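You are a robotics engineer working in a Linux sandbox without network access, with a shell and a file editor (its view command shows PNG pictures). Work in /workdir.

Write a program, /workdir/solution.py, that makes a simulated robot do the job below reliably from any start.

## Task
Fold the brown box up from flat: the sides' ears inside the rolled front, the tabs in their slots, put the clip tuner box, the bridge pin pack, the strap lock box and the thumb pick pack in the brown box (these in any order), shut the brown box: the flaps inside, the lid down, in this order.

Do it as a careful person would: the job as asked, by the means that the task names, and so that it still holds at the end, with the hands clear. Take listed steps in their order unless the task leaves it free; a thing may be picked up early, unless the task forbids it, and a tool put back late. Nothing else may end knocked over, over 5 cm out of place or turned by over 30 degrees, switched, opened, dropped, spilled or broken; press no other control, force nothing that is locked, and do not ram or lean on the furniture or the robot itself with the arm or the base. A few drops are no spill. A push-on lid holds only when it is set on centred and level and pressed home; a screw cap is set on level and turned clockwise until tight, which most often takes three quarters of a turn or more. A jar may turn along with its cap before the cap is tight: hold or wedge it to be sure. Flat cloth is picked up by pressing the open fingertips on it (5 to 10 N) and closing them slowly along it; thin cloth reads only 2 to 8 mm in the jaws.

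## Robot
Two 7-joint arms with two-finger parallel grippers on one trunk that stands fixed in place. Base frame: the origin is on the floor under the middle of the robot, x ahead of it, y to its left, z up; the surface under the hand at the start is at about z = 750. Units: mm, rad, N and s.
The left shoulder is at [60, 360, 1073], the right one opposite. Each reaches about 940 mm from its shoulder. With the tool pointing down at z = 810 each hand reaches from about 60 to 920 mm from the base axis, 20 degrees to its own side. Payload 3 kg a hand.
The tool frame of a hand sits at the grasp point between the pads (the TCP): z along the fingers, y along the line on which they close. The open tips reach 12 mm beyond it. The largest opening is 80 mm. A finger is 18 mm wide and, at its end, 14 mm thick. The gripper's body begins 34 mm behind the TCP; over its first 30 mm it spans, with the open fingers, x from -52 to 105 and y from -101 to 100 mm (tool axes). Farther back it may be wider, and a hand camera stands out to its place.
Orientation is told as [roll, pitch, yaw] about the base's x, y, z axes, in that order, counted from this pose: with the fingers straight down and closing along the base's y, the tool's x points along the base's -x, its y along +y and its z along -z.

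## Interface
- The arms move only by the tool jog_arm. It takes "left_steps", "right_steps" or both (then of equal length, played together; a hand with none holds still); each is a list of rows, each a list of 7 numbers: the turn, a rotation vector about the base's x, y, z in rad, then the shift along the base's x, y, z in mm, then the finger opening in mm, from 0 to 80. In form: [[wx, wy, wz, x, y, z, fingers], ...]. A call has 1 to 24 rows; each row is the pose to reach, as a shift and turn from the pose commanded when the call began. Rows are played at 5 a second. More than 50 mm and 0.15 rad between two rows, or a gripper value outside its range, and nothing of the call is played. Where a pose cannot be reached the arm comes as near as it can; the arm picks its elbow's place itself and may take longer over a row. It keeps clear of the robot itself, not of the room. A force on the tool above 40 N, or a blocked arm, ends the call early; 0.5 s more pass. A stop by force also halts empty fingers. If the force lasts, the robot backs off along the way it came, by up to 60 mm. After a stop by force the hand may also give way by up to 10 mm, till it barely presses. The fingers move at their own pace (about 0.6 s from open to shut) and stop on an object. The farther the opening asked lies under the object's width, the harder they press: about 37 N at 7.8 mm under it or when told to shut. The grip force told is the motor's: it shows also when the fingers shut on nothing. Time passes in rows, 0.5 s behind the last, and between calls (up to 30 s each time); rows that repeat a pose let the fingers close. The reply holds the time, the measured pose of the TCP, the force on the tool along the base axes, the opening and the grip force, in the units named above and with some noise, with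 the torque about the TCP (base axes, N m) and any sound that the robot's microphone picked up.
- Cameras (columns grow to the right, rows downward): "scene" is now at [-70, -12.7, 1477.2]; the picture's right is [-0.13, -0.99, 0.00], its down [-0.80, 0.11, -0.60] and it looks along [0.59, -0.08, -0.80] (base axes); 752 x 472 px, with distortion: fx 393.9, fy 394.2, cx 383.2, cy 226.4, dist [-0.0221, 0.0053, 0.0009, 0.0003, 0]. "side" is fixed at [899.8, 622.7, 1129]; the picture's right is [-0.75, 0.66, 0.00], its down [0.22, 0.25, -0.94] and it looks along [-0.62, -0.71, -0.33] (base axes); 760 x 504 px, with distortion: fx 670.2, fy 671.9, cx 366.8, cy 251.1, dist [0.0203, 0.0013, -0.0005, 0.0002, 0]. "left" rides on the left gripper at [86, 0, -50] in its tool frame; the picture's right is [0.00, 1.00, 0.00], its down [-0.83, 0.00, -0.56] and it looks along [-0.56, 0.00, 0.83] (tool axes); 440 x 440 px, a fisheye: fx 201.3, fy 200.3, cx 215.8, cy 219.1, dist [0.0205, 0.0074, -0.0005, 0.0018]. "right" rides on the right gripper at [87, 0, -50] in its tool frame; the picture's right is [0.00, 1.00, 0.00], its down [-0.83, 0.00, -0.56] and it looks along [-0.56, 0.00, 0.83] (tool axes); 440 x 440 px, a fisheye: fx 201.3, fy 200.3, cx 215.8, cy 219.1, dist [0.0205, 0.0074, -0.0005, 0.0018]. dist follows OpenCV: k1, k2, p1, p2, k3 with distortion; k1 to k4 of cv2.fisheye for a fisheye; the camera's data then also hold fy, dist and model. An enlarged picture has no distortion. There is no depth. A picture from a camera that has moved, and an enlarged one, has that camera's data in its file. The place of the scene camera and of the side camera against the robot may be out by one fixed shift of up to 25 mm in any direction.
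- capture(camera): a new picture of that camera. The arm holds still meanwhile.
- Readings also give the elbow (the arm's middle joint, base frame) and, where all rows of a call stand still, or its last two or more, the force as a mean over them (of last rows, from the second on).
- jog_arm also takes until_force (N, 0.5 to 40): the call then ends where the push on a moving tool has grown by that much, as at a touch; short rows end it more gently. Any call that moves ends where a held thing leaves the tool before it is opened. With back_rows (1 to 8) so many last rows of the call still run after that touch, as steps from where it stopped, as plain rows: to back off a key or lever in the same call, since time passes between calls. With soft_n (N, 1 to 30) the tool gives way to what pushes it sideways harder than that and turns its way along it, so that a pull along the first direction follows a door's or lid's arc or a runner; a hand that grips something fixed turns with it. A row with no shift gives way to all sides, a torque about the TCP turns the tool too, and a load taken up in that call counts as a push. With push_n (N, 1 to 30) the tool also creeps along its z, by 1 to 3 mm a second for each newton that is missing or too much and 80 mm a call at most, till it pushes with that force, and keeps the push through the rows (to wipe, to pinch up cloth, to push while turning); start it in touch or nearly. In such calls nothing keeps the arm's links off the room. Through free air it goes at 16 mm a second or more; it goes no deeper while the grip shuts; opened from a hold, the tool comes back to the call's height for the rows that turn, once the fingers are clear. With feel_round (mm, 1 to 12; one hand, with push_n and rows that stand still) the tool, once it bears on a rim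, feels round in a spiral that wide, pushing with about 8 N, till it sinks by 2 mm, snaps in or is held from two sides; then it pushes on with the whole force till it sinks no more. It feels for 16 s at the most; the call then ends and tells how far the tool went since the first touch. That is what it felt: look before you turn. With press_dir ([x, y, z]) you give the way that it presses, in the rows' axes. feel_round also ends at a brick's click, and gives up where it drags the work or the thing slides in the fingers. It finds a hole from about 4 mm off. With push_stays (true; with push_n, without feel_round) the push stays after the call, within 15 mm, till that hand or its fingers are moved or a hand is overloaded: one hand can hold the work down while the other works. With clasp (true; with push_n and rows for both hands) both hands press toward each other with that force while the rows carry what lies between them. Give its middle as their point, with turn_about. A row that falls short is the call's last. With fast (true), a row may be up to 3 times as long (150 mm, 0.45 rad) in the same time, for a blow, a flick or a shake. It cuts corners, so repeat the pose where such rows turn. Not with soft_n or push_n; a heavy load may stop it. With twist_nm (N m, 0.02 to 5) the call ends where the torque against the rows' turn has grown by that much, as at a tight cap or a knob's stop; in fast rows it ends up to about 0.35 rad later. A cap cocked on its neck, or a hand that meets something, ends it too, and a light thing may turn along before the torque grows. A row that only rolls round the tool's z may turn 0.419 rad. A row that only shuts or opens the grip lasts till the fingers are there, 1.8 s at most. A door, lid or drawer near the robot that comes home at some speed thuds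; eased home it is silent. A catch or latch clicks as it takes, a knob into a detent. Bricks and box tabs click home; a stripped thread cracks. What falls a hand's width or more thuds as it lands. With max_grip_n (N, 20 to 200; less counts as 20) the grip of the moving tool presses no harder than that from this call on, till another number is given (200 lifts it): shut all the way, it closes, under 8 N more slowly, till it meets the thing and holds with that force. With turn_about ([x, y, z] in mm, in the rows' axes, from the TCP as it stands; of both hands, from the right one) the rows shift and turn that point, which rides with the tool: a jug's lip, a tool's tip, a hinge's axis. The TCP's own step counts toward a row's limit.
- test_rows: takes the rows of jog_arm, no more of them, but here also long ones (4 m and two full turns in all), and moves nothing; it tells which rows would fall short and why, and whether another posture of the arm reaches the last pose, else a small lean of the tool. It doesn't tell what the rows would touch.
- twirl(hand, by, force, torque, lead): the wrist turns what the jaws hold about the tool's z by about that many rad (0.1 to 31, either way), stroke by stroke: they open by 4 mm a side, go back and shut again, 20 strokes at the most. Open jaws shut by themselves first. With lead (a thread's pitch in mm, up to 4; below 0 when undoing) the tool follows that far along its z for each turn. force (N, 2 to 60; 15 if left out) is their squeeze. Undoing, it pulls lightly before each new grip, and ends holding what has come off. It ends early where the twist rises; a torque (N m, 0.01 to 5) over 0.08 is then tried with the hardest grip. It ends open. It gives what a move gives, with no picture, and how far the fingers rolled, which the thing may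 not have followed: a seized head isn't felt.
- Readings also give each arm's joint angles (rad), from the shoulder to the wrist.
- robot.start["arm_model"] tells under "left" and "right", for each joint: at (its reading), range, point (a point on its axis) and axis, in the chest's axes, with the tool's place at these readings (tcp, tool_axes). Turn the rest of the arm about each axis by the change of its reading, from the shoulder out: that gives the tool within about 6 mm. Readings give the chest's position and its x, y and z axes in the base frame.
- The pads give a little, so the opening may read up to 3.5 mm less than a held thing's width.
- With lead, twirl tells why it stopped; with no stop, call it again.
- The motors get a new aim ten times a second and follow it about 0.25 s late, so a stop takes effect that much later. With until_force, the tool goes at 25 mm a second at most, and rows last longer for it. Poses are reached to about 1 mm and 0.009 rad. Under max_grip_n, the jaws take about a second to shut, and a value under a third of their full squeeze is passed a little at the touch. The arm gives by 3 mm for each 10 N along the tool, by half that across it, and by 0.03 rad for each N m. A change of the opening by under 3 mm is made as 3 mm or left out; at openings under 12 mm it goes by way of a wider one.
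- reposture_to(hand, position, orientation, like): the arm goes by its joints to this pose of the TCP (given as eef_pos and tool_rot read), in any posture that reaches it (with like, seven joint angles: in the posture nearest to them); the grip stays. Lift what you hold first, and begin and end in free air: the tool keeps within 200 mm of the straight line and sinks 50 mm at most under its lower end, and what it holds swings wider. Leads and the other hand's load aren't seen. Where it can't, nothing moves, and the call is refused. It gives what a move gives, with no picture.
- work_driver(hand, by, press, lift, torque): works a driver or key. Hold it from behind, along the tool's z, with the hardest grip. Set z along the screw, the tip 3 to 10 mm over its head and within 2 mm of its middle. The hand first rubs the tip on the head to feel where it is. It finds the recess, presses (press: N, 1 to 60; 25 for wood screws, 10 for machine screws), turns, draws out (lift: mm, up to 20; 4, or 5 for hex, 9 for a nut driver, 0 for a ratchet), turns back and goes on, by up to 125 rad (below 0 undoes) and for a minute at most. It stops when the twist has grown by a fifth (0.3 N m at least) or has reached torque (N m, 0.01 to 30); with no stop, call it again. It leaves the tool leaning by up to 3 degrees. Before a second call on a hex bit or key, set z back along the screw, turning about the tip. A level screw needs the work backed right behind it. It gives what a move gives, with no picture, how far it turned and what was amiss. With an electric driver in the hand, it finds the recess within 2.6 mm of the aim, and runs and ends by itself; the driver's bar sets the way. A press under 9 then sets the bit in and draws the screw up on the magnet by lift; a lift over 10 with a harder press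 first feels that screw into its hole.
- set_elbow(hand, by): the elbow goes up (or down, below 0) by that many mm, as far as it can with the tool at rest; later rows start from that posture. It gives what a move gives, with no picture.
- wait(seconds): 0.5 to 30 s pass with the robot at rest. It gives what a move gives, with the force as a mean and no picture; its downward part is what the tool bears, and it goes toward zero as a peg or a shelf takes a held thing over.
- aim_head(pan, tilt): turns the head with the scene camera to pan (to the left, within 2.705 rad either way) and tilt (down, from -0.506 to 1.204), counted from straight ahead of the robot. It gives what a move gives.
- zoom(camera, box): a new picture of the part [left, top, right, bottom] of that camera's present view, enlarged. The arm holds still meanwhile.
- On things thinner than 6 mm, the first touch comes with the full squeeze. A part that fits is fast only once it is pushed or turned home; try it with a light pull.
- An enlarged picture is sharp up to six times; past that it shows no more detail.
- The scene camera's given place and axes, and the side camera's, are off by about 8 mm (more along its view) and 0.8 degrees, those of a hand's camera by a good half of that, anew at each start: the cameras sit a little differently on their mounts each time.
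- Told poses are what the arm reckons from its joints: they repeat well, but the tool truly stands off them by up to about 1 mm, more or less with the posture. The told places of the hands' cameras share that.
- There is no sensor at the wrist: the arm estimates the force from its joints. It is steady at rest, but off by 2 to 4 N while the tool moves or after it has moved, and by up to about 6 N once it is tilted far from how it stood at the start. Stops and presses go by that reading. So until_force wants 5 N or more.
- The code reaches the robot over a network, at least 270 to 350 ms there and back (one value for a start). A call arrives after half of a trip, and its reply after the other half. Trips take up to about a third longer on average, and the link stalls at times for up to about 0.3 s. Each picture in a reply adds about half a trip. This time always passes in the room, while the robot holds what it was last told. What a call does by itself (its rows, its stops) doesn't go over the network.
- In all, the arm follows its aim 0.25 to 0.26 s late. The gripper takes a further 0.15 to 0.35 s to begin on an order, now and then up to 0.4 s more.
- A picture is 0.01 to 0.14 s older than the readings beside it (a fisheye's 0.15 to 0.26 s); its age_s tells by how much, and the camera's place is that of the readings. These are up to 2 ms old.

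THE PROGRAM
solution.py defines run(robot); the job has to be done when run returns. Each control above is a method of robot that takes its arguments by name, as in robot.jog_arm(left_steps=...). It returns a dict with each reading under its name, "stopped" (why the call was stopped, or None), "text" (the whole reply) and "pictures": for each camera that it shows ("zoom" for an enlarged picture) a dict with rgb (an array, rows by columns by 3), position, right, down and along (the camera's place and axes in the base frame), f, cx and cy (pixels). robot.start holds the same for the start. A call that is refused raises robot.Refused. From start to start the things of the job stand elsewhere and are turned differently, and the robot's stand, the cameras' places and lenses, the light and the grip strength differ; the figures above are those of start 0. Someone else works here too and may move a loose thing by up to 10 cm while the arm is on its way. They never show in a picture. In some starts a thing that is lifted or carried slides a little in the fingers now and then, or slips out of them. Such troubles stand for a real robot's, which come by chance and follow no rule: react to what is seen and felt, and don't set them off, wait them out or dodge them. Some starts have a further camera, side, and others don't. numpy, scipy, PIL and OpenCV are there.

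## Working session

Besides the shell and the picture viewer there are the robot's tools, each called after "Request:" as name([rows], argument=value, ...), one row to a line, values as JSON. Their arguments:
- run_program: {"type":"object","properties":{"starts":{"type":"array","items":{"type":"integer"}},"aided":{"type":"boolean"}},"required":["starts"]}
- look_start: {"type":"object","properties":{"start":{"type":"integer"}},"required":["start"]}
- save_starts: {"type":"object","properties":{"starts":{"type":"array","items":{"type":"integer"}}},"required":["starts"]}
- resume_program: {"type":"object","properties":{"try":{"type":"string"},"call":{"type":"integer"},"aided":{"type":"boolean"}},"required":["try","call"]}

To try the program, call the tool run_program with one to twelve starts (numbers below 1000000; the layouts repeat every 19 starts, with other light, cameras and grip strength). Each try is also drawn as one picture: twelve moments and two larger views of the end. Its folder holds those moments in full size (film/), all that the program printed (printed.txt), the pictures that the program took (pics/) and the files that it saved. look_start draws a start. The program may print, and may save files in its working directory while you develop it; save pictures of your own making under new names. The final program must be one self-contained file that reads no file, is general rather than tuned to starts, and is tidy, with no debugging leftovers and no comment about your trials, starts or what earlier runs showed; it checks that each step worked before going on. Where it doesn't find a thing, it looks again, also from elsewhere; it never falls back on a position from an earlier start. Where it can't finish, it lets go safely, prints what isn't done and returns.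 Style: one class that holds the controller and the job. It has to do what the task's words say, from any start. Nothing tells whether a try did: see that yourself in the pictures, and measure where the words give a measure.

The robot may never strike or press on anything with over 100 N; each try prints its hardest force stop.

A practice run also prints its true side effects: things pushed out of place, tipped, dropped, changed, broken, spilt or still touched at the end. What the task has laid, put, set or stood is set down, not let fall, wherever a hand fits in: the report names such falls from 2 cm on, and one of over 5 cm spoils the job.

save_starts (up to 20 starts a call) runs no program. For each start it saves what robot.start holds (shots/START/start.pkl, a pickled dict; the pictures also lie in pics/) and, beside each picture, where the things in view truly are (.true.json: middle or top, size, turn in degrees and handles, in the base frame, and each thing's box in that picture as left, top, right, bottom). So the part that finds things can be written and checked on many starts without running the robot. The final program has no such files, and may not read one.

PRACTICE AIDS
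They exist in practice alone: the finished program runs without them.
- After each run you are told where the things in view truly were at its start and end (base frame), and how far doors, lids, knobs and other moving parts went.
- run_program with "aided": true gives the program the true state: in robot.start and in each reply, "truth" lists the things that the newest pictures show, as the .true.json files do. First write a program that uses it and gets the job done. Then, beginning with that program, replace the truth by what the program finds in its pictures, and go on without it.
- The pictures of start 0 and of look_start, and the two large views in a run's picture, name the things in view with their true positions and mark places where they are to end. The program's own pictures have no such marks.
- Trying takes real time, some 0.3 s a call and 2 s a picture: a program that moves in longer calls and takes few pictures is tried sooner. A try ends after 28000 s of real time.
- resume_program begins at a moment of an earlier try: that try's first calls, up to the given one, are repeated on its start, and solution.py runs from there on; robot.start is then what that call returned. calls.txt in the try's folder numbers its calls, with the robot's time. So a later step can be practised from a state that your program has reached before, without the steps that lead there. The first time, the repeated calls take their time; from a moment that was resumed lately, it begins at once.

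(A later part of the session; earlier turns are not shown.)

```bash
cd /workdir/fin && ls -la && wc -l job.py geo.py see.py pose.py && cat mk.sh
```

```text
total 396
drwxr-xr-x  3 agent agent  4096 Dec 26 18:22 .
drwxr-xr-x 19 agent agent  4096 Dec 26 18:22 ..
-rw-r--r--  1 agent agent 81688 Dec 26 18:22 P.py
-rw-r--r--  1 agent agent  9809 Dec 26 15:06 dev.py
-rw-r--r--  1 agent agent  5495 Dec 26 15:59 e1.py
-rw-r--r--  1 agent agent  1311 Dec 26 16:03 e2.py
-rw-r--r--  1 agent agent  1345 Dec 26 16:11 e3.py
-rw-r--r--  1 agent agent  1588 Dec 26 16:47 e4.py
-rw-r--r--  1 agent agent  1868 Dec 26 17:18 e5.py
-rw-r--r--  1 agent agent  1627 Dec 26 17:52 e6.py
-rw-r--r--  1 agent agent  2866 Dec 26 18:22 e7.py
-rw-r--r--  1 agent agent  4835 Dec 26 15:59 geo.py
-rw-r--r--  1 agent agent 48748 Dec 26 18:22 job.py
-rw-r--r--  1 agent agent   846 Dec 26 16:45 k1.py
-rw-r--r--  1 agent agent  2361 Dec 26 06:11 kb.py
-rw-r--r--  1 agent agent  2233 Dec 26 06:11 kc.py
-rw-r--r--  1 agent agent  1746 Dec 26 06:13 kd.py
-rw-r--r--  1 agent agent  1364 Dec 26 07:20 ke.py
-rw-r--r--  1 agent agent   568 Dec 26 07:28 kf.py
-rw-r--r--  1 agent agent   908 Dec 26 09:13 kg.py
-rw-r--r--  1 agent agent   411 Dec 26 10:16 kh.py
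-rw-r--r--  1 agent agent  2107 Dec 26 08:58 kmap.py
-rw-r--r--  1 agent agent  1451 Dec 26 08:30 krec.py
-rw-r--r--  1 agent agent  9129 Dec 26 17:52 ksim.py
-rwxr-xr-x  1 agent agent   359 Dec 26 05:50 mk.sh
drwxr-xr-x  2 agent agent  4096 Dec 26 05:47 old
-rw-r--r--  1 agent agent 10633 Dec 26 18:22 pose.py
-rw-r--r--  1 agent agent  1453 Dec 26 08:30 probe.py
-rw-r--r--  1 agent agent  1070 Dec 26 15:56 probe2.py
-rw-r--r--  1 agent agent   780 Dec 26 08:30 pshow.py
-rw-r--r--  1 agent agent 17472 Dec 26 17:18 see.py
-rw-r--r--  1 agent agent  1847 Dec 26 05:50 show.py
-rw-r--r--  1 agent agent   129 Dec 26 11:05 sub.py
-rw-r--r--  1 agent agent 16521 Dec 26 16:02 surveys.pkl
-rw-r--r--  1 agent agent   838 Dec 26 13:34 t10.py
-rw-r--r--  1 agent agent   745 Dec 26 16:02 t11.py
-rw-r--r--  1 agent agent   563 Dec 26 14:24 t12.py
-rw-r--r--  1 agent agent  1100 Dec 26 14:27 t13.py
-rw-r--r--  1 agent agent   435 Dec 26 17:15 t14.py
-rw-r--r--  1 agent agent   720 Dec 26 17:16 t15.py
-rw-r--r--  1 agent agent  1880 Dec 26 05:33 t3.py
-rw-r--r--  1 agent agent   815 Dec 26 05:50 t5.py
-rw-r--r--  1 agent agent  1562 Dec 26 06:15 t6.py
-rw-r--r--  1 agent agent  1231 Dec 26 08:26 t7.py
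-rw-r--r--  1 agent agent   962 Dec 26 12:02 t8.py
-rw-r--r--  1 agent agent  1079 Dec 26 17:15 t9.py
-rw-r--r--  1 agent agent   941 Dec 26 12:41 top.py
-rw-r--r--  1 agent agent  1483 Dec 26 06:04 x1.py
-rw-r--r--  1 agent agent   714 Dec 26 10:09 x2.py
-rw-r--r--  1 agent agent   394 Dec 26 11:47 x3.py
-rw-r--r--  1 agent agent   804 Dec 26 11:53 x4.py
-rw-r--r--  1 agent agent   633 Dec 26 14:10 y1.py
-rw-r--r--  1 agent agent   704 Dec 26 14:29 y2.py
  873 job.py
  107 geo.py
  343 see.py
  247 pose.py
 1570 total
#!/bin/bash
# mk.sh            -> final program;  mk.sh dev ["python lines"] -> with the logging subclass
cd /workdir/fin; cat geo.py see.py pose.py job.py > P.py
if [ "$1" = dev ]; then (cat P.py dev.py; echo "$2") > ../solution.py; else cp P.py ../solution.py; fi
python3 -c "import ast;ast.parse(open('/workdir/solution.py').read())"; wc -l ../solution.py
```

```bash
cd /workdir/fin && cat job.py
```

```text
# ---------------------------------------------------------------- the robot and its job

class BoxPacker:
    """Moves both arms, keeps track of the box and the goods, and does the job step by step."""

    def __init__(self, robot):
        self.robot, self.reading = robot, robot.start
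        self.rise = dict.fromkeys(HANDS, 0)  # how much higher each hand truly stands than it is told
        self.aims = {hand: (*self.measured(hand), self.width(hand)) for hand in HANDS}
        self.errors = {hand: np.zeros(6) for hand in HANDS}
        self.box = self.edge = self.work = self.overlying = None
        self.card, self.goods, self.views, self.bumps = {}, {}, [], []
        self.posture, self.clicks = dict(POSTURE), 0

    # ------------------------------------------------------------ moving

    def measured(self, hand):
        turn = Rotation.from_euler('xyz', self.reading[hand + '_tool_rot']).as_matrix()
        return self.reading[hand + '_eef_pos'] + self.rise[hand] * UP, turn @ DOWN

    def width(self, hand):
        return self.reading[hand + '_width']

    def height(self, hand):
        """Of the fingertips' lowest edge over the bench."""
        place, axes = self.measured(hand)
        return place[2] - BENCH_Z + 12 * axes[2, 2] - 7 * abs(axes[2, 0])

    def touching(self, hand, level):
        """Corrects the height of a hand whose fingertips press on something at a known level; gives the change."""
        change = np.clip(self.rise[hand] + level - self.height(hand), -.5, 3) - self.rise[hand]
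        self.rise[hand] += change
        self.aims[hand] = shifted(self.aims[hand], z=change)
        return change

    def sync(self, hands):
        for hand in hands:
            self.aims[hand] = *self.measured(hand), self.aims[hand][2]

    def play(self, rows, slack=12, **options):
        """Plays a list of poses of the base frame for each hand, up to a touch if one is asked for.

        A hand may fall short of its last pose by slack.
        """
        count = max(map(len, rows.values()))
        while count:
            steps = {}
            for hand, poses in rows.items():
                poses = rows[hand] = poses + poses[-1:] * (count - len(poses))
                place, axes, _ = self.aims[hand]
                steps[hand + '_steps'] = [vec(*rotvec(a @ axes.T), *(p - place), w).tolist() for p, a, w in poses[:24]]
            self.reading = self.robot.jog_arm(**steps, **options)
            self.clicks += (self.reading.get('heard') or '').count('click')
            stop, short = self.reading['stopped'] or '', 'out of reach' in self.reading['text']
            played = min(count, int(stop.split('row ')[1].split()[0]) if 'row ' in stop else 24)
            self.aims.update({hand: poses[played - 1] for hand, poses in rows.items()})
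            if stop or short:
                miss, hand = max((np.linalg.norm(self.aims[hand][0] - self.measured(hand)[0]), hand) for hand in rows)
                self.sync(rows)
                if 'until_force' in options and not short and 'left the tool' not in stop:
                    return
                if stop and 'left the tool' not in stop or short and miss > slack:
                    raise RuntimeError(stop or f'out of reach of the {hand} hand')
                played -= bool(stop)
            rows = {hand: poses[played:] or poses[-1:] for hand, poses in rows.items()}
            count -= played

    def rows(self, hand, poses, step, turn):
        """Even rows from a hand's aim through poses of the base frame."""
        rows = [self.aims[hand]]
        for place, axes, opening in poses:
            start, first, _ = rows[-1]
            twist = rotvec(axes @ first.T)
            count = int(np.ceil(max(np.linalg.norm(place - start) / step, np.linalg.norm(twist) / turn, 1e-9)))
            rows += [(start + (place - start) * k, rot(twist * k) @ first, opening)
                     for k in np.arange(1, count + 1) / count]
        return rows[1:]

    def move(self, paths, step=40, frame=None, **options):
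        """Moves the hands through poses of the box frame, by at most step mm a row."""
        self.play({hand: self.rows(hand, [in_base(frame or self.box, pose) for pose in poses], step, .14)
                   for hand, poses in paths.items()}, **options)

    def travel(self, paths, frame=None):
        """Moves the hands quickly through free air, turning each wrist the way that it can go."""
        rows = {hand: [] for hand in paths}
        for hand, poses in paths.items():
            start, (yaw, lean) = self.aims[hand][0], yaw_and_lean(hand, self.aims[hand][1])
            for pose in poses:
                place, axes, opening = in_base(frame or self.box, pose)
                last_yaw, last_lean = yaw_and_lean(hand, axes)
                turn = np.radians(abs(last_yaw - yaw)) + np.linalg.norm(last_lean - lean)
                count = int(np.ceil(max(np.linalg.norm(place - start) / 80, turn / .38, 1e-9)))
                rows[hand] += [(start + (place - start) * k,
                                rot(lean + (last_lean - lean) * k) @ tool(yaw + (last_yaw - yaw) * k), opening)
                               for k in np.arange(1, count + 1) / count]
                if len(poses) > 1:
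                    rows[hand].append(rows[hand][-1])
                start, yaw, lean = place, last_yaw, last_lean
        self.play(rows, fast=True)
        self.sync(paths)
        self.ease_elbows()

    def ease_elbows(self, lowest=1080):
        """Lifts the right elbow if it has sunk behind the trunk, and swings the left one out if that arm is cramped."""
        x, _, z = self.reading['right_elbow']
        if x < -120 and z < lowest:
            self.reading = self.robot.set_elbow(hand=RIGHT, by=1190 - z)
        joints = self.reading['left_joint angles']
        if abs(joints[1]) < .35 and joints[3] > 2.75:
            self.reading = self.robot.set_elbow(hand=LEFT, by=-55)

    def aim(self, hand):
        return in_frame(self.box, self.aims[hand])

    def abreast(self):
        """The far and the near hand when both work side by side, so that the arms do not cross."""
        return HANDS if self.edge['yaw'] > -25 else HANDS[::-1]

    def enter(self, poses):
        """Takes both hands from home to poses over the box, the left one last."""
        self.travel({hand: [waypoint(hand, self.box, poses[hand])] + [poses[hand]] * (hand == RIGHT) for hand in HANDS})
        self.travel({LEFT: [poses[LEFT]]})

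    def go_home(self):
        """Takes both hands up and to their ends of the box, the left one first, and resets the elbows."""
        frame = {**self.box, 'yaw': self.edge['yaw']}
        poses = {hand: in_frame(frame, self.aims[hand]) for hand in HANDS}
        above = {hand: shifted(pose, z=max(0, 100 - pose[0][2])) for hand, pose in poses.items()}
        above[LEFT] = roomy(LEFT, frame, above[LEFT])
        away = [hand for hand in HANDS if np.linalg.norm(poses[hand][0] - home(hand, frame)[0]) > 25]
        with suppress(RuntimeError):
            if away:
                ways = {hand: [waypoint(hand, frame, above[hand])] for hand in away}
                self.travel({hand: [above[hand]] + ways[hand] * (hand == LEFT) for hand in away}, frame)
                self.travel({hand: ways[hand] * (hand == RIGHT) + [home(hand, frame)] for hand in away}, frame)
        for hand in HANDS:
            place, axes, _ = in_base(frame, home(hand, frame))
            drift = np.abs(vec(*self.reading[hand + '_joint angles']) - self.posture[hand])
            if self.height(hand) < 20:
                raise RuntimeError(f'the {hand} hand does not come free')
            if drift[1] > .15 or drift[2] > .7 or np.linalg.norm(self.aims[hand][0] - place) > 30:
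                self.reading = self.robot.reposture_to(
                    hand=hand, position=place.tolist(), like=self.posture[hand],
                    orientation=Rotation.from_matrix(axes @ DOWN).as_euler('xyz').tolist())
                self.sync([hand])

    def swing_elbow(self, out):
        self.posture[RIGHT] = ELBOW_OUT if out else POSTURE[RIGHT]
        self.go_home()

    def let_go(self):
        """Sets down what is held, opens the fingers and draws both hands back along them."""
        with suppress(self.robot.Refused):
            self.ease_elbows()
        self.sync(HANDS)
        for hand in [hand for hand in HANDS if 1.5 < self.width(hand) < 14 or self.reading[hand + '_grasp_force'] > 5
                     and self.width(hand) > 1.5]:
            with suppress(RuntimeError):
                if self.width(hand) > 20:
                    self.move({hand: [shifted(self.aim(hand), z=min(0, 6 - self.height(hand)))]}, 5, until_force=6)
            with suppress(RuntimeError):
                self.move({hand: [opened(self.aim(hand), min(80, max(24, self.width(hand) + 12)))] * 3})
        for hand in HANDS[::-1]:
            with suppress(RuntimeError):
                free = shifted(self.aim(hand), -20 * (self.height(hand) < -2))
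                self.move({hand: [free, shifted(free, *(-45 * free[1][:, 2]))]}, 15)
        if 'lid' in self.box:
            with suppress(RuntimeError):
                self.move({LEFT: [shifted(self.aim(LEFT), z=max(0, 250 - self.height(LEFT)))]})

    # ------------------------------------------------------------ looking

    def view(self, hand):
        picture = self.robot.capture(camera=hand)['pictures'][hand]
        return corrected(make_view(hand, picture, self.card.get(hand)), self.errors[hand])

    def survey(self):
        """Finds the blank, the bench's edge and the goods, and calibrates the hand cameras."""
        for head in (None, (0, .9), (.45, .85), (-.45, .85)):
            if head:
                self.robot.aim_head(pan=head[0], tilt=head[1])
            scene = make_view('scene', self.robot.capture(camera='scene')['pictures']['scene'])
            box = search_box([scene], {'x': 500, 'y': -50, 'yaw': 0}, 350, 66)
            frame = frame_at(box, 0, 70, -np.clip(box['yaw'], -30, 30))
            self.travel({hand: [roomy(hand, frame, (vec(20, y, 290), tool(), 80))]
                         for hand, y in ((LEFT, 210), (RIGHT, -210))}, frame)
            views = [self.view(hand) for hand in HANDS]
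            self.box, _, agreement = fit_box(views, search_box(views, box, 120, 30), ['x', 'y', 'yaw'], HANDS)
            contrast, edge = find_edge(views, self.box)
            self.edge = edge if contrast > 50 else self.box
            if agreement < .6:
                continue
            self.go_home()
            views += [self.view(hand) for hand in HANDS]
            self.box, errors, agreement = fit_box(views, self.box, ['x', 'y', 'yaw'], HANDS, (20, 12, 8, 5, 3, 3))
            self.views = [corrected(view, errors[view['camera']]) for view in views]
            contrast, self.edge = find_edge(self.views, self.box)
            if agreement > .75 and contrast > 70:
                break
        else:
            raise RuntimeError("the flat box or the bench's edge was not found")
        self.errors, self.card = errors, {view['camera']: view['colour'] for view in views}
        self.overlying = lying_on(self.views[::2], self.box)
        self.work = work_place(frame_at(self.box, 0, min([0, *room_behind(self.box, self.overlying)])), self.edge)
        for name in GOODS:
            self.spot(name, self.views)

    def look(self, expected):
        """Measures the box's place and the angles of the panels that a step should have folded, from higher up if need be."""
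        if self.clicks:
            self.box.update(ROLLED)
            expected = {name: angle for name, angle in expected.items() if name not in ROLLED}
        self.views = [self.view(hand) for hand in HANDS]
        box, agreement = refit_box(self.views, self.box, expected)
        if agreement < .6:
            self.travel({hand: [shifted(self.aim(hand), z=120)] for hand in HANDS})
            self.views += [self.view(hand) for hand in HANDS]
            self.go_home()
            box, agreement = refit_box(self.views, self.box, expected)
        if agreement < .5:
            raise RuntimeError('the box was not found')
        self.goods.update({name: frame_at(box, *place_in(self.box, self.goods[name])) for name in GOODS if self.packed(name)})
        self.box = box

    def spot(self, name, views, around=None, reach=300):
        """Notes where one of the goods lies, if a view shows it round a frame or below its camera.

        A weaker match will do right at that frame, and a distant look leaves a place alone that it confirms.
        """
        found = [find_good(view, name, (around['x'], around['y']) if around else view['position'], reach) for view in views]
        score, good = max(found, key=lambda pair: pair[0])
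        seen = score > (.45 if around and distance(around, good) < 15 else .6)
        if seen and (around or name not in self.goods or distance(self.goods[name], good) > 12):
            self.goods[name] = good
        return seen

    def find(self, name):
        """Looks for one of the goods from one place after another."""
        self.go_home()
        if self.spot(name, [self.view(hand) for hand in HANDS]):
            return
        for hand, y in ((RIGHT, -40), (LEFT, 240), (RIGHT, -330), (LEFT, 520)):
            self.travel({hand: [roomy(hand, self.box, (vec(70, y, 230), tool(), 80))]})
            found = self.spot(name, [self.view(hand)])
            self.go_home()
            if found:
                return
        raise RuntimeError(f'the {name} was not found')

    # ------------------------------------------------------------ doing and checking

    def achieve(self, what, done, step, expected=None, attempts=3):
        """Repeats a step until the cameras show that it is done."""
        for _ in range(attempts):
            if done():
                return
            try:
                step()
                self.go_home()
                self.look(expected or {})
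            except (RuntimeError, self.robot.Refused) as trouble:
                print(f'Trouble while trying to {what}: {trouble}')
                self.let_go()
                self.go_home()
                self.look(expected or {})
        if not done():
            raise RuntimeError(f'could not {what}')

    def crease(self, step, expected, share=.6, must_finish=False):
        """Repeats a step until its panels stay folded by a share of the expected angles."""
        def cleared_step():
            nonlocal must_finish
            if not self.clicks:
                self.clear_way()
            step()
            must_finish = False

        def folded():
            return not must_finish and all(self.box.get(name, 0) > share * angle for name, angle in expected.items())

        self.achieve('fold the ' + ' and '.join(expected), folded, cleared_step, expected)

    def run(self):
        jobs = [('folding the box up', self.fold_up), ('packing the goods', self.pack), ('shutting the box', self.shut)]
< truncated lines 288-614 >
... [upper(110), upper(125)] + [fingertip(FRONT, -65, z, 10) for z in [72, 62, 55] + [50.5] * 6]}, 28)
            self.move({RIGHT: [fingertip(FRONT, -65, 65, 10), upper(130, 0), upper(115, 0), outer(85, 0), outer(70, 0),
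                               outer(60, -10), shifted(outer(60, -10), y=-25, z=20)]})
            self.travel({RIGHT: [astride(-195, 95, 20)]})
        else:
            self.grip(LEFT, side, 44, {RIGHT: [astride(-195, 95, 20)]})
        self.move({RIGHT: [astride(*pose) for pose in ((-195, 50, 25), (-150, 55, 25), (-115, 48, 25), (-102, 41, 25),
                                                       (-94, 35, 23), (-93.5, 31, 14), (-93.5, 28, 7))]}, 22)
        free = opened(side, 30)
        self.move({LEFT: [free, free, shifted(free, z=45), shifted(free, y=90, z=80)]})
        self.latch()

    def latch(self):
        """Squeezes the rolled front flat, then presses on it in a loose hold until the tabs click, and once more."""
        def fingers(z, opening):
            return vec(0, -71.5, z + 12), tool(), opening

        def press(depth, opening):
            with suppress(RuntimeError):
                self.move({RIGHT: [fingers(12, 15)] * 2 + [fingers(z, opening) for z in (12, 12, depth, depth, depth, 7)]}, 3)

        self.move({RIGHT: [fingers(29, 44), fingers(29, 27), fingers(29, 27), fingers(12, 27)]}, 8)
        for _ in range(5):
            self.move({RIGHT: [fingers(12, 0)] * 3})
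            if self.width(RIGHT) < 10.5:
                break
            self.move({RIGHT: [fingers(12, min(80, self.width(RIGHT) + 6))] * 2})
        for depth, opening in ((2, 9.3), (1, 8.6), (0, 8), (0, 9.9), (0, 8.3)):
            if self.clicks < 2:
                press(depth, opening)
        press(0, 15)
        self.release(RIGHT, 80)
        self.box.update(frame_at(self.box, 0, 16.8))

    def fold_flap(self):
        """Pitches the box until the left hand can take the flat flap, then overfolds the flap."""
        def pitched(pose, angle):
            return shifted(hinged(pose, -93, angle, 0), z=.6 * angle)

        ready, shares = pitched(flap_grip(80, 42), 30), np.arange(1, 9) / 8
        self.square_up(np.clip(440 - self.work['x'], 0, 40))
        self.travel({LEFT: [(vec(0, 330, 330), tool(0, 30, BACK), 80), ready]})
        self.move({RIGHT: [pitched(FRONT_GRIP, angle) for angle in arc(7, 30, 7)]}, 15)
        self.move({LEFT: [pitched(flap_grip(80), 30)]}, 25)
        self.move({LEFT: [pitched(flap_grip(), 30)] * 2})
        self.move({RIGHT: [pitched(FRONT_GRIP, 30 - 30 * k) for k in shares],
                   LEFT: [pitched(on_flap(flap_grip(), 70 * k, 8 * k), 30 - 30 * k) for k in shares]}, 48)
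        free = opened(FRONT_GRIP, 30)
        self.move({RIGHT: [free, free, shifted(free, z=70), shifted(free, y=-80, z=100)]})
        self.move({LEFT: [on_flap(flap_grip(), angle, 8) for angle in [*arc(70, 120, 7)] + [120] * 10 + [*arc(120, 62, 7)]]
                   + [on_flap(flap_grip(20, back), 62, 8) for back in (0, 0, 60)]})

    # ------------------------------------------------------------ the goods

    def packed(self, name):
        if name not in self.goods:
            return False
        x, y, _ = to_frame(self.box, good_corners(name, self.goods[name])).T
        return abs(x).max() < 63 and -78 < y.min() and y.max() < 85

    def hand_for(self, good):
        return RIGHT if place_in(self.box, good)[1] < 80 else LEFT

    def obstacles(self, name):
        """Points of the raised panels, of the goods other than one and of what the fingers have come down on."""
        borders = box_borders(self.box)[0]
        return np.vstack([borders[borders[:, 2] > BENCH_Z + 8], *self.bumps,
                          *[good_outline(other, good) for other, good in self.goods.items() if other != name]])

    def awkwardness(self, name, grip):
        """0 for a grip that suits the packing, 1 for one that only serves to shift the thing, more without finger room."""
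        return 2 * cramps(self.obstacles(name), grip) + bool(grip['lean'] or grip['across'] != GOODS[name][2])

    def grip_for(self, name, lean=0):
        """The best grip on one of the goods, leaning at least as asked."""
        good = self.goods[name]
        hand = self.hand_for(good)
        lean = max(lean, needed_lean(hand, good), key=abs)
        yaw = outward_yaw(hand, good) if lean else 45 if hand == RIGHT else -45
        return min(grips_on(name, good, yaw, lean), key=partial(self.awkwardness, name))

    def pick(self, name, grip):
        """Looks at one of the goods from close by and takes it up; gives the hand and the grip as it was taken."""
        hand = self.hand_for(self.goods.pop(name))
        aside = in_base(self.box, roomy(RIGHT, self.box, shifted(home(RIGHT, self.box), y=-90)))
        self.travel({RIGHT: [in_frame(grip, aside)], hand: [over_good(grip, 61, 80)]}, grip)
        if not self.spot(name, [self.view(hand)], grip, 130):
            raise RuntimeError(f'the {name} does not lie where it was seen')
        seen = grips_on(name, self.goods[name], grip['yaw'], grip['lean'])[0]
        if distance(grip, seen) > 25 or seen['across'] != grip['across']:
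            raise RuntimeError(f'the {name} has moved')
        self.move({hand: [over_good(seen, z, seen['across'] + 14) for z in (61, 61, 50, 26, 26)]}, frame=seen)
        if not self.lower(hand, seen, 0, seen['across'] + 14, 4):
            self.bumps += [to_base(seen, (0, side * (seen['across'] / 2 + 15), 0)) for side in (1, -1)]
            raise RuntimeError('a finger came down on something')
        del self.goods[name]
        self.move({hand: [over_good(seen, 0, 0)] * 3}, frame=seen)
        if abs(self.width(hand) - seen['across'] + 1) > 5:
            raise RuntimeError(f'the {name} is not between the fingers')
        self.move({hand: [over_good(seen, CARRY_Z[hand], 0)]}, frame=seen)
        return hand, seen

    def lower(self, hand, grip, z, opening, slack):
        """Goes down over a grip frame until a touch; tells whether the hand came within slack of height z."""
        for _ in range(2):
            self.move({hand: [over_good(grip, z, opening)]}, 5, grip, until_force=8)
            above = self.measured(hand)[0][2] - BENCH_Z - over_good(grip, z, 0)[0][2]
            if above < min(slack, 9):
                break
        return above < slack

    def carry(self, name, grip, target, floor=0):
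        """Sets one of the goods down at a frame, or back where it was if something is in the way."""
        hand, origin = self.pick(name, grip)
        for grip, z in (({**origin, **target}, floor), (origin, 0)):
            above = in_frame(self.box, in_base(grip, over_good(grip, CARRY_Z[hand], 0)))
            self.travel({hand: [roomy(hand, self.box, self.aim(hand), 410)] * (hand == LEFT) + [above]})
            down = self.width(hand) > 20 and self.lower(hand, grip, z - 3, 0, 25 if z else 12)
            if self.width(hand) < 20:
                raise RuntimeError(f'the {name} slipped out')
            if down:
                break
            self.bumps.append(to_base(grip, (0, 0, 0)))
            self.move({hand: [over_good(grip, CARRY_Z[hand], 0)]}, frame=grip)
        else:
            raise RuntimeError(f'the {name} cannot be set down')
        self.release(hand, grip['across'] + 6)
        self.goods[name] = frame_at(grip, 0, 0, 90 * (grip['across'] > grip['along']))
        return hand

    def put_in(self, name):
        """Sets one of the goods into its place in the box, by way of a better spot if it lies awkwardly."""
        if name not in self.goods:
            self.find(name)
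        grip = self.grip_for(name)
        if self.awkwardness(name, grip) % 2:
            self.set_aside(name, np.vstack([box_borders({**self.box, **frame})[0] for frame in with_room(self.box)]), 54)
            return
        hand = self.carry(name, grip, frame_at(self.box, *GOODS[name][3]), 2 * HALF)
        self.travel({hand: [(vec(60, 0, 150), tool(), 80)]})
        view = self.view(hand)
        for inside in [other for other in GOODS if self.packed(other)]:
            del self.goods[inside]
            self.spot(inside, [view], self.box, 80)

    def blocking(self):
        """The goods that lie where the blank or the fingers have to go, those with finger room first."""
        for name in GOODS:
            self.spot(name, self.views)
        way = self.way()
        return sorted((name for name, good in self.goods.items() if meets(way, good, *vec(*GOODS[name][0][:2]) + 10)),
                      key=lambda name: self.awkwardness(name, self.grip_for(name)))

    def clear_way(self):
        self.achieve('clear the way', lambda: not self.blocking(), lambda: self.set_aside(self.blocking()[0], self.way(), 16),
                     attempts=8)

    def set_aside(self, name, way, margin):
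        """Carries one of the goods to a bare patch off a way, near by and within easy reach if it can."""
        good, obstacles = self.goods[name], self.obstacles(name)
        hand = self.hand_for(good)
        grips = {lean: self.grip_for(name, lean) for lean in range(-24, 29, 4)}
        spots = [frame_at(self.edge, x, y) for x in range(40, 400, 10) for y in range(-600, 750, 10)]
        spots = [spot for spot in spots if self.hand_for(spot) == hand and 240 < reach_to(hand, spot) < 835]
        for spot in sorted(spots, key=lambda spot: distance(good, spot) + 15 * max(
                0, NEAREST[hand] + 20 - reach_to(hand, spot), reach_to(hand, spot) - 745) + 200 * (place_in(self.edge, spot)[0] > 275)):
            grip = grips[needed_lean(hand, spot)]
            along, across = grip['along'], grip['across']
            for spot['yaw'] in [outward_yaw(hand, spot)] if grip['lean'] else spot['yaw'] + vec(0, 90 if hand == RIGHT else -90):
                if cramps(obstacles, {**grip, **spot}, along + margin) or meets(way, spot, along + 22, across + 22):
                    continue
                patch = grid(spot, arc(-along / 2 - 9, along / 2 + 9, 4), arc(-across / 2 - 28, across / 2 + 28, 4))
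                needed = (np.abs(to_frame(spot, patch)[..., 1]) < across / 2 + 11) | (to_frame(self.edge, patch)[..., 0] > 290)
                hidden = np.all(np.abs(to_frame(grip, patch)[..., :2]) < (along / 2 + 12, across / 2 + 12), -1)
                if np.all(hidden | ~needed) or self.free(patch[needed & ~hidden], 'cloth') > .96:
                    self.carry(name, grip, spot)
                    return
        raise RuntimeError('there is no free room on the bench')

    def free(self, points, *also):
        """The share of points of the bench at which the better view shows nothing but wood, board or the like."""
        return max(sum(sample(view[ground], project(view, points)) for ground in ('wood', 'card', *also)).clip(0, 1).mean()
                   for view in self.views)

    # ------------------------------------------------------------ the lid

    def lid_angle(self):
        return self.box.get('back', 0) + self.box.get('lid', 0)

    def raise_lid(self):
        """Pushes the back ears in, then swings the lid up by its flap, kept taut so that the back wall rises with it."""
        def held(lid, opening=0, back=0):
            return on_flap(flap_grip(opening, back + 4), 72 - .34 * lid, lid, min(3, lid / 15))

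        self.grip(RIGHT, shifted(SIDE_GRIP, y=55), 30, {LEFT: [tips(0, 118, BACK, 10, 30, 70)]})
        self.move({LEFT: [tips(0, y, BACK, 10, 30, z) for y, z in ((118, 25), (91, 25), (91, 25), (108, 70))]}, 15)
        self.travel({LEFT: [held(0, 30, 50)]})
        self.move({LEFT: [held(0, 30)], RIGHT: [shifted(SIDE_GRIP, y=55, z=-2)]}, 20)
        self.move({LEFT: [held(0)] * 2})
        self.move({LEFT: [held(lid) for lid in [*arc(6, 92, 9)] + [92] * 8 + [*arc(83, 38, 9)]]
                   + [held(38, 24, back) for back in (0, 0, 60)]})
        self.release(RIGHT, 30)

    def close_lid(self):
        """Swings the lid over with the left hand and presses it down while the right tucks the flap in."""
        top = self.swing_creased_lid() if self.lid_angle() > 66 else self.swing_lid()
        self.move({LEFT: [top(148, 30), top(162, 25)]}, 10)
        for z in (60, 63):
            with suppress(RuntimeError):
                self.move({RIGHT: [fingertip(FRONT, y, z + up, 20) for y, up in ((-120, 3), (-90, 1), (-79, 0))]}, 12)
                break
        self.move({LEFT: [top(166, 24), top(171, 24)]}, 5)
        self.move({RIGHT: [fingertip(FRONT, -100, 64, 20), fingertip(FRONT, -140, 110, 20)]}, 25)
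        self.push_lid_home(top)

    def swing_lid(self):
        """Swings the lid past upright by its far end and catches it by its back; gives the left hand's poses on it."""
        def behind(angle, bite=2):
            return against(on_lid(angle, 0), BACK, angle, FLAP_Y - LID_Y, 25, 0, np.interp(angle, (60, 110), (18, 35)), bite)

        first, free = min(self.lid_angle() - 4, 110), opened(SIDE_GRIP, 30)
        self.grip(RIGHT, SIDE_GRIP, 30, {LEFT: [shifted(behind(first, -25), z=70)]})
        self.move({LEFT: [behind(first, -25)] + [behind(angle) for angle in arc(first, 120, 9)]})
        self.travel({LEFT: [opened(on_top(118, 30, 125), 0)]})
        self.move({LEFT: [on_top(118, 30, 125)] * 2})
        self.move({LEFT: [on_top(120, 33, 100), on_top(124, 33, 78), on_top(130, 33)]}, 20)
        self.move({RIGHT: [free, free, shifted(free, y=-22, z=38), shifted(free, y=-60, z=48),
                           fingertip(FRONT, -170, 72, 17)]}, 35)
        self.move({LEFT: [on_top(139, 32)]}, 10)
        return on_top

    def swing_creased_lid(self):
        """Pushes the back wall upright by itself, so that the wings of a lid that has been shut before clear the ears."""
        top = partial(on_top, astride=False)
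        self.square_up(np.clip(440 - self.work['x'], 0, 40))
        self.release(RIGHT, 30)
        self.travel({LEFT: [fingertip(BACK, 290, 56, 43)], RIGHT: [fingertip(FRONT, -120, 80, 30)]})
        self.move({LEFT: [fingertip(BACK, 150, 50, 43)], RIGHT: [fingertip(FRONT, y, 30, 30) for y in (-110, -93)]}, 25)
        self.move({LEFT: [fingertip(BACK, y, z, 43) for y, z in ((110, 50), (95, 54), (86, 61), (70, 73))] + [top(144, 32)]}, 8)
        self.move({RIGHT: [fingertip(FRONT, -130, 35, 30), fingertip(FRONT, -170, 72, 17)]}, 35)
        return top

    def push_lid_home(self, top):
        self.move({LEFT: [top(175, 14), top(180, 6), top(181.5, 4), top(181.5, 4)]}, 4)
        self.move({LEFT: [shifted(top(180, 4), z=z) for z in (5, 80)]}, 25)

    def press_lid(self):
        self.travel({LEFT: [shifted(on_top(170, 14), z=70)]})
        self.push_lid_home(on_top)

    def lid_is_down(self):
        """Looks across the box, where a lid that gapes stands out against the bench."""
        self.travel({LEFT: [(vec(-110, 40, 170), tool(), 80)]})
        self.look(SHUT)
        self.go_home()
        return self.lid_angle() > 175


def run(robot):
    BoxPacker(robot).run()
```

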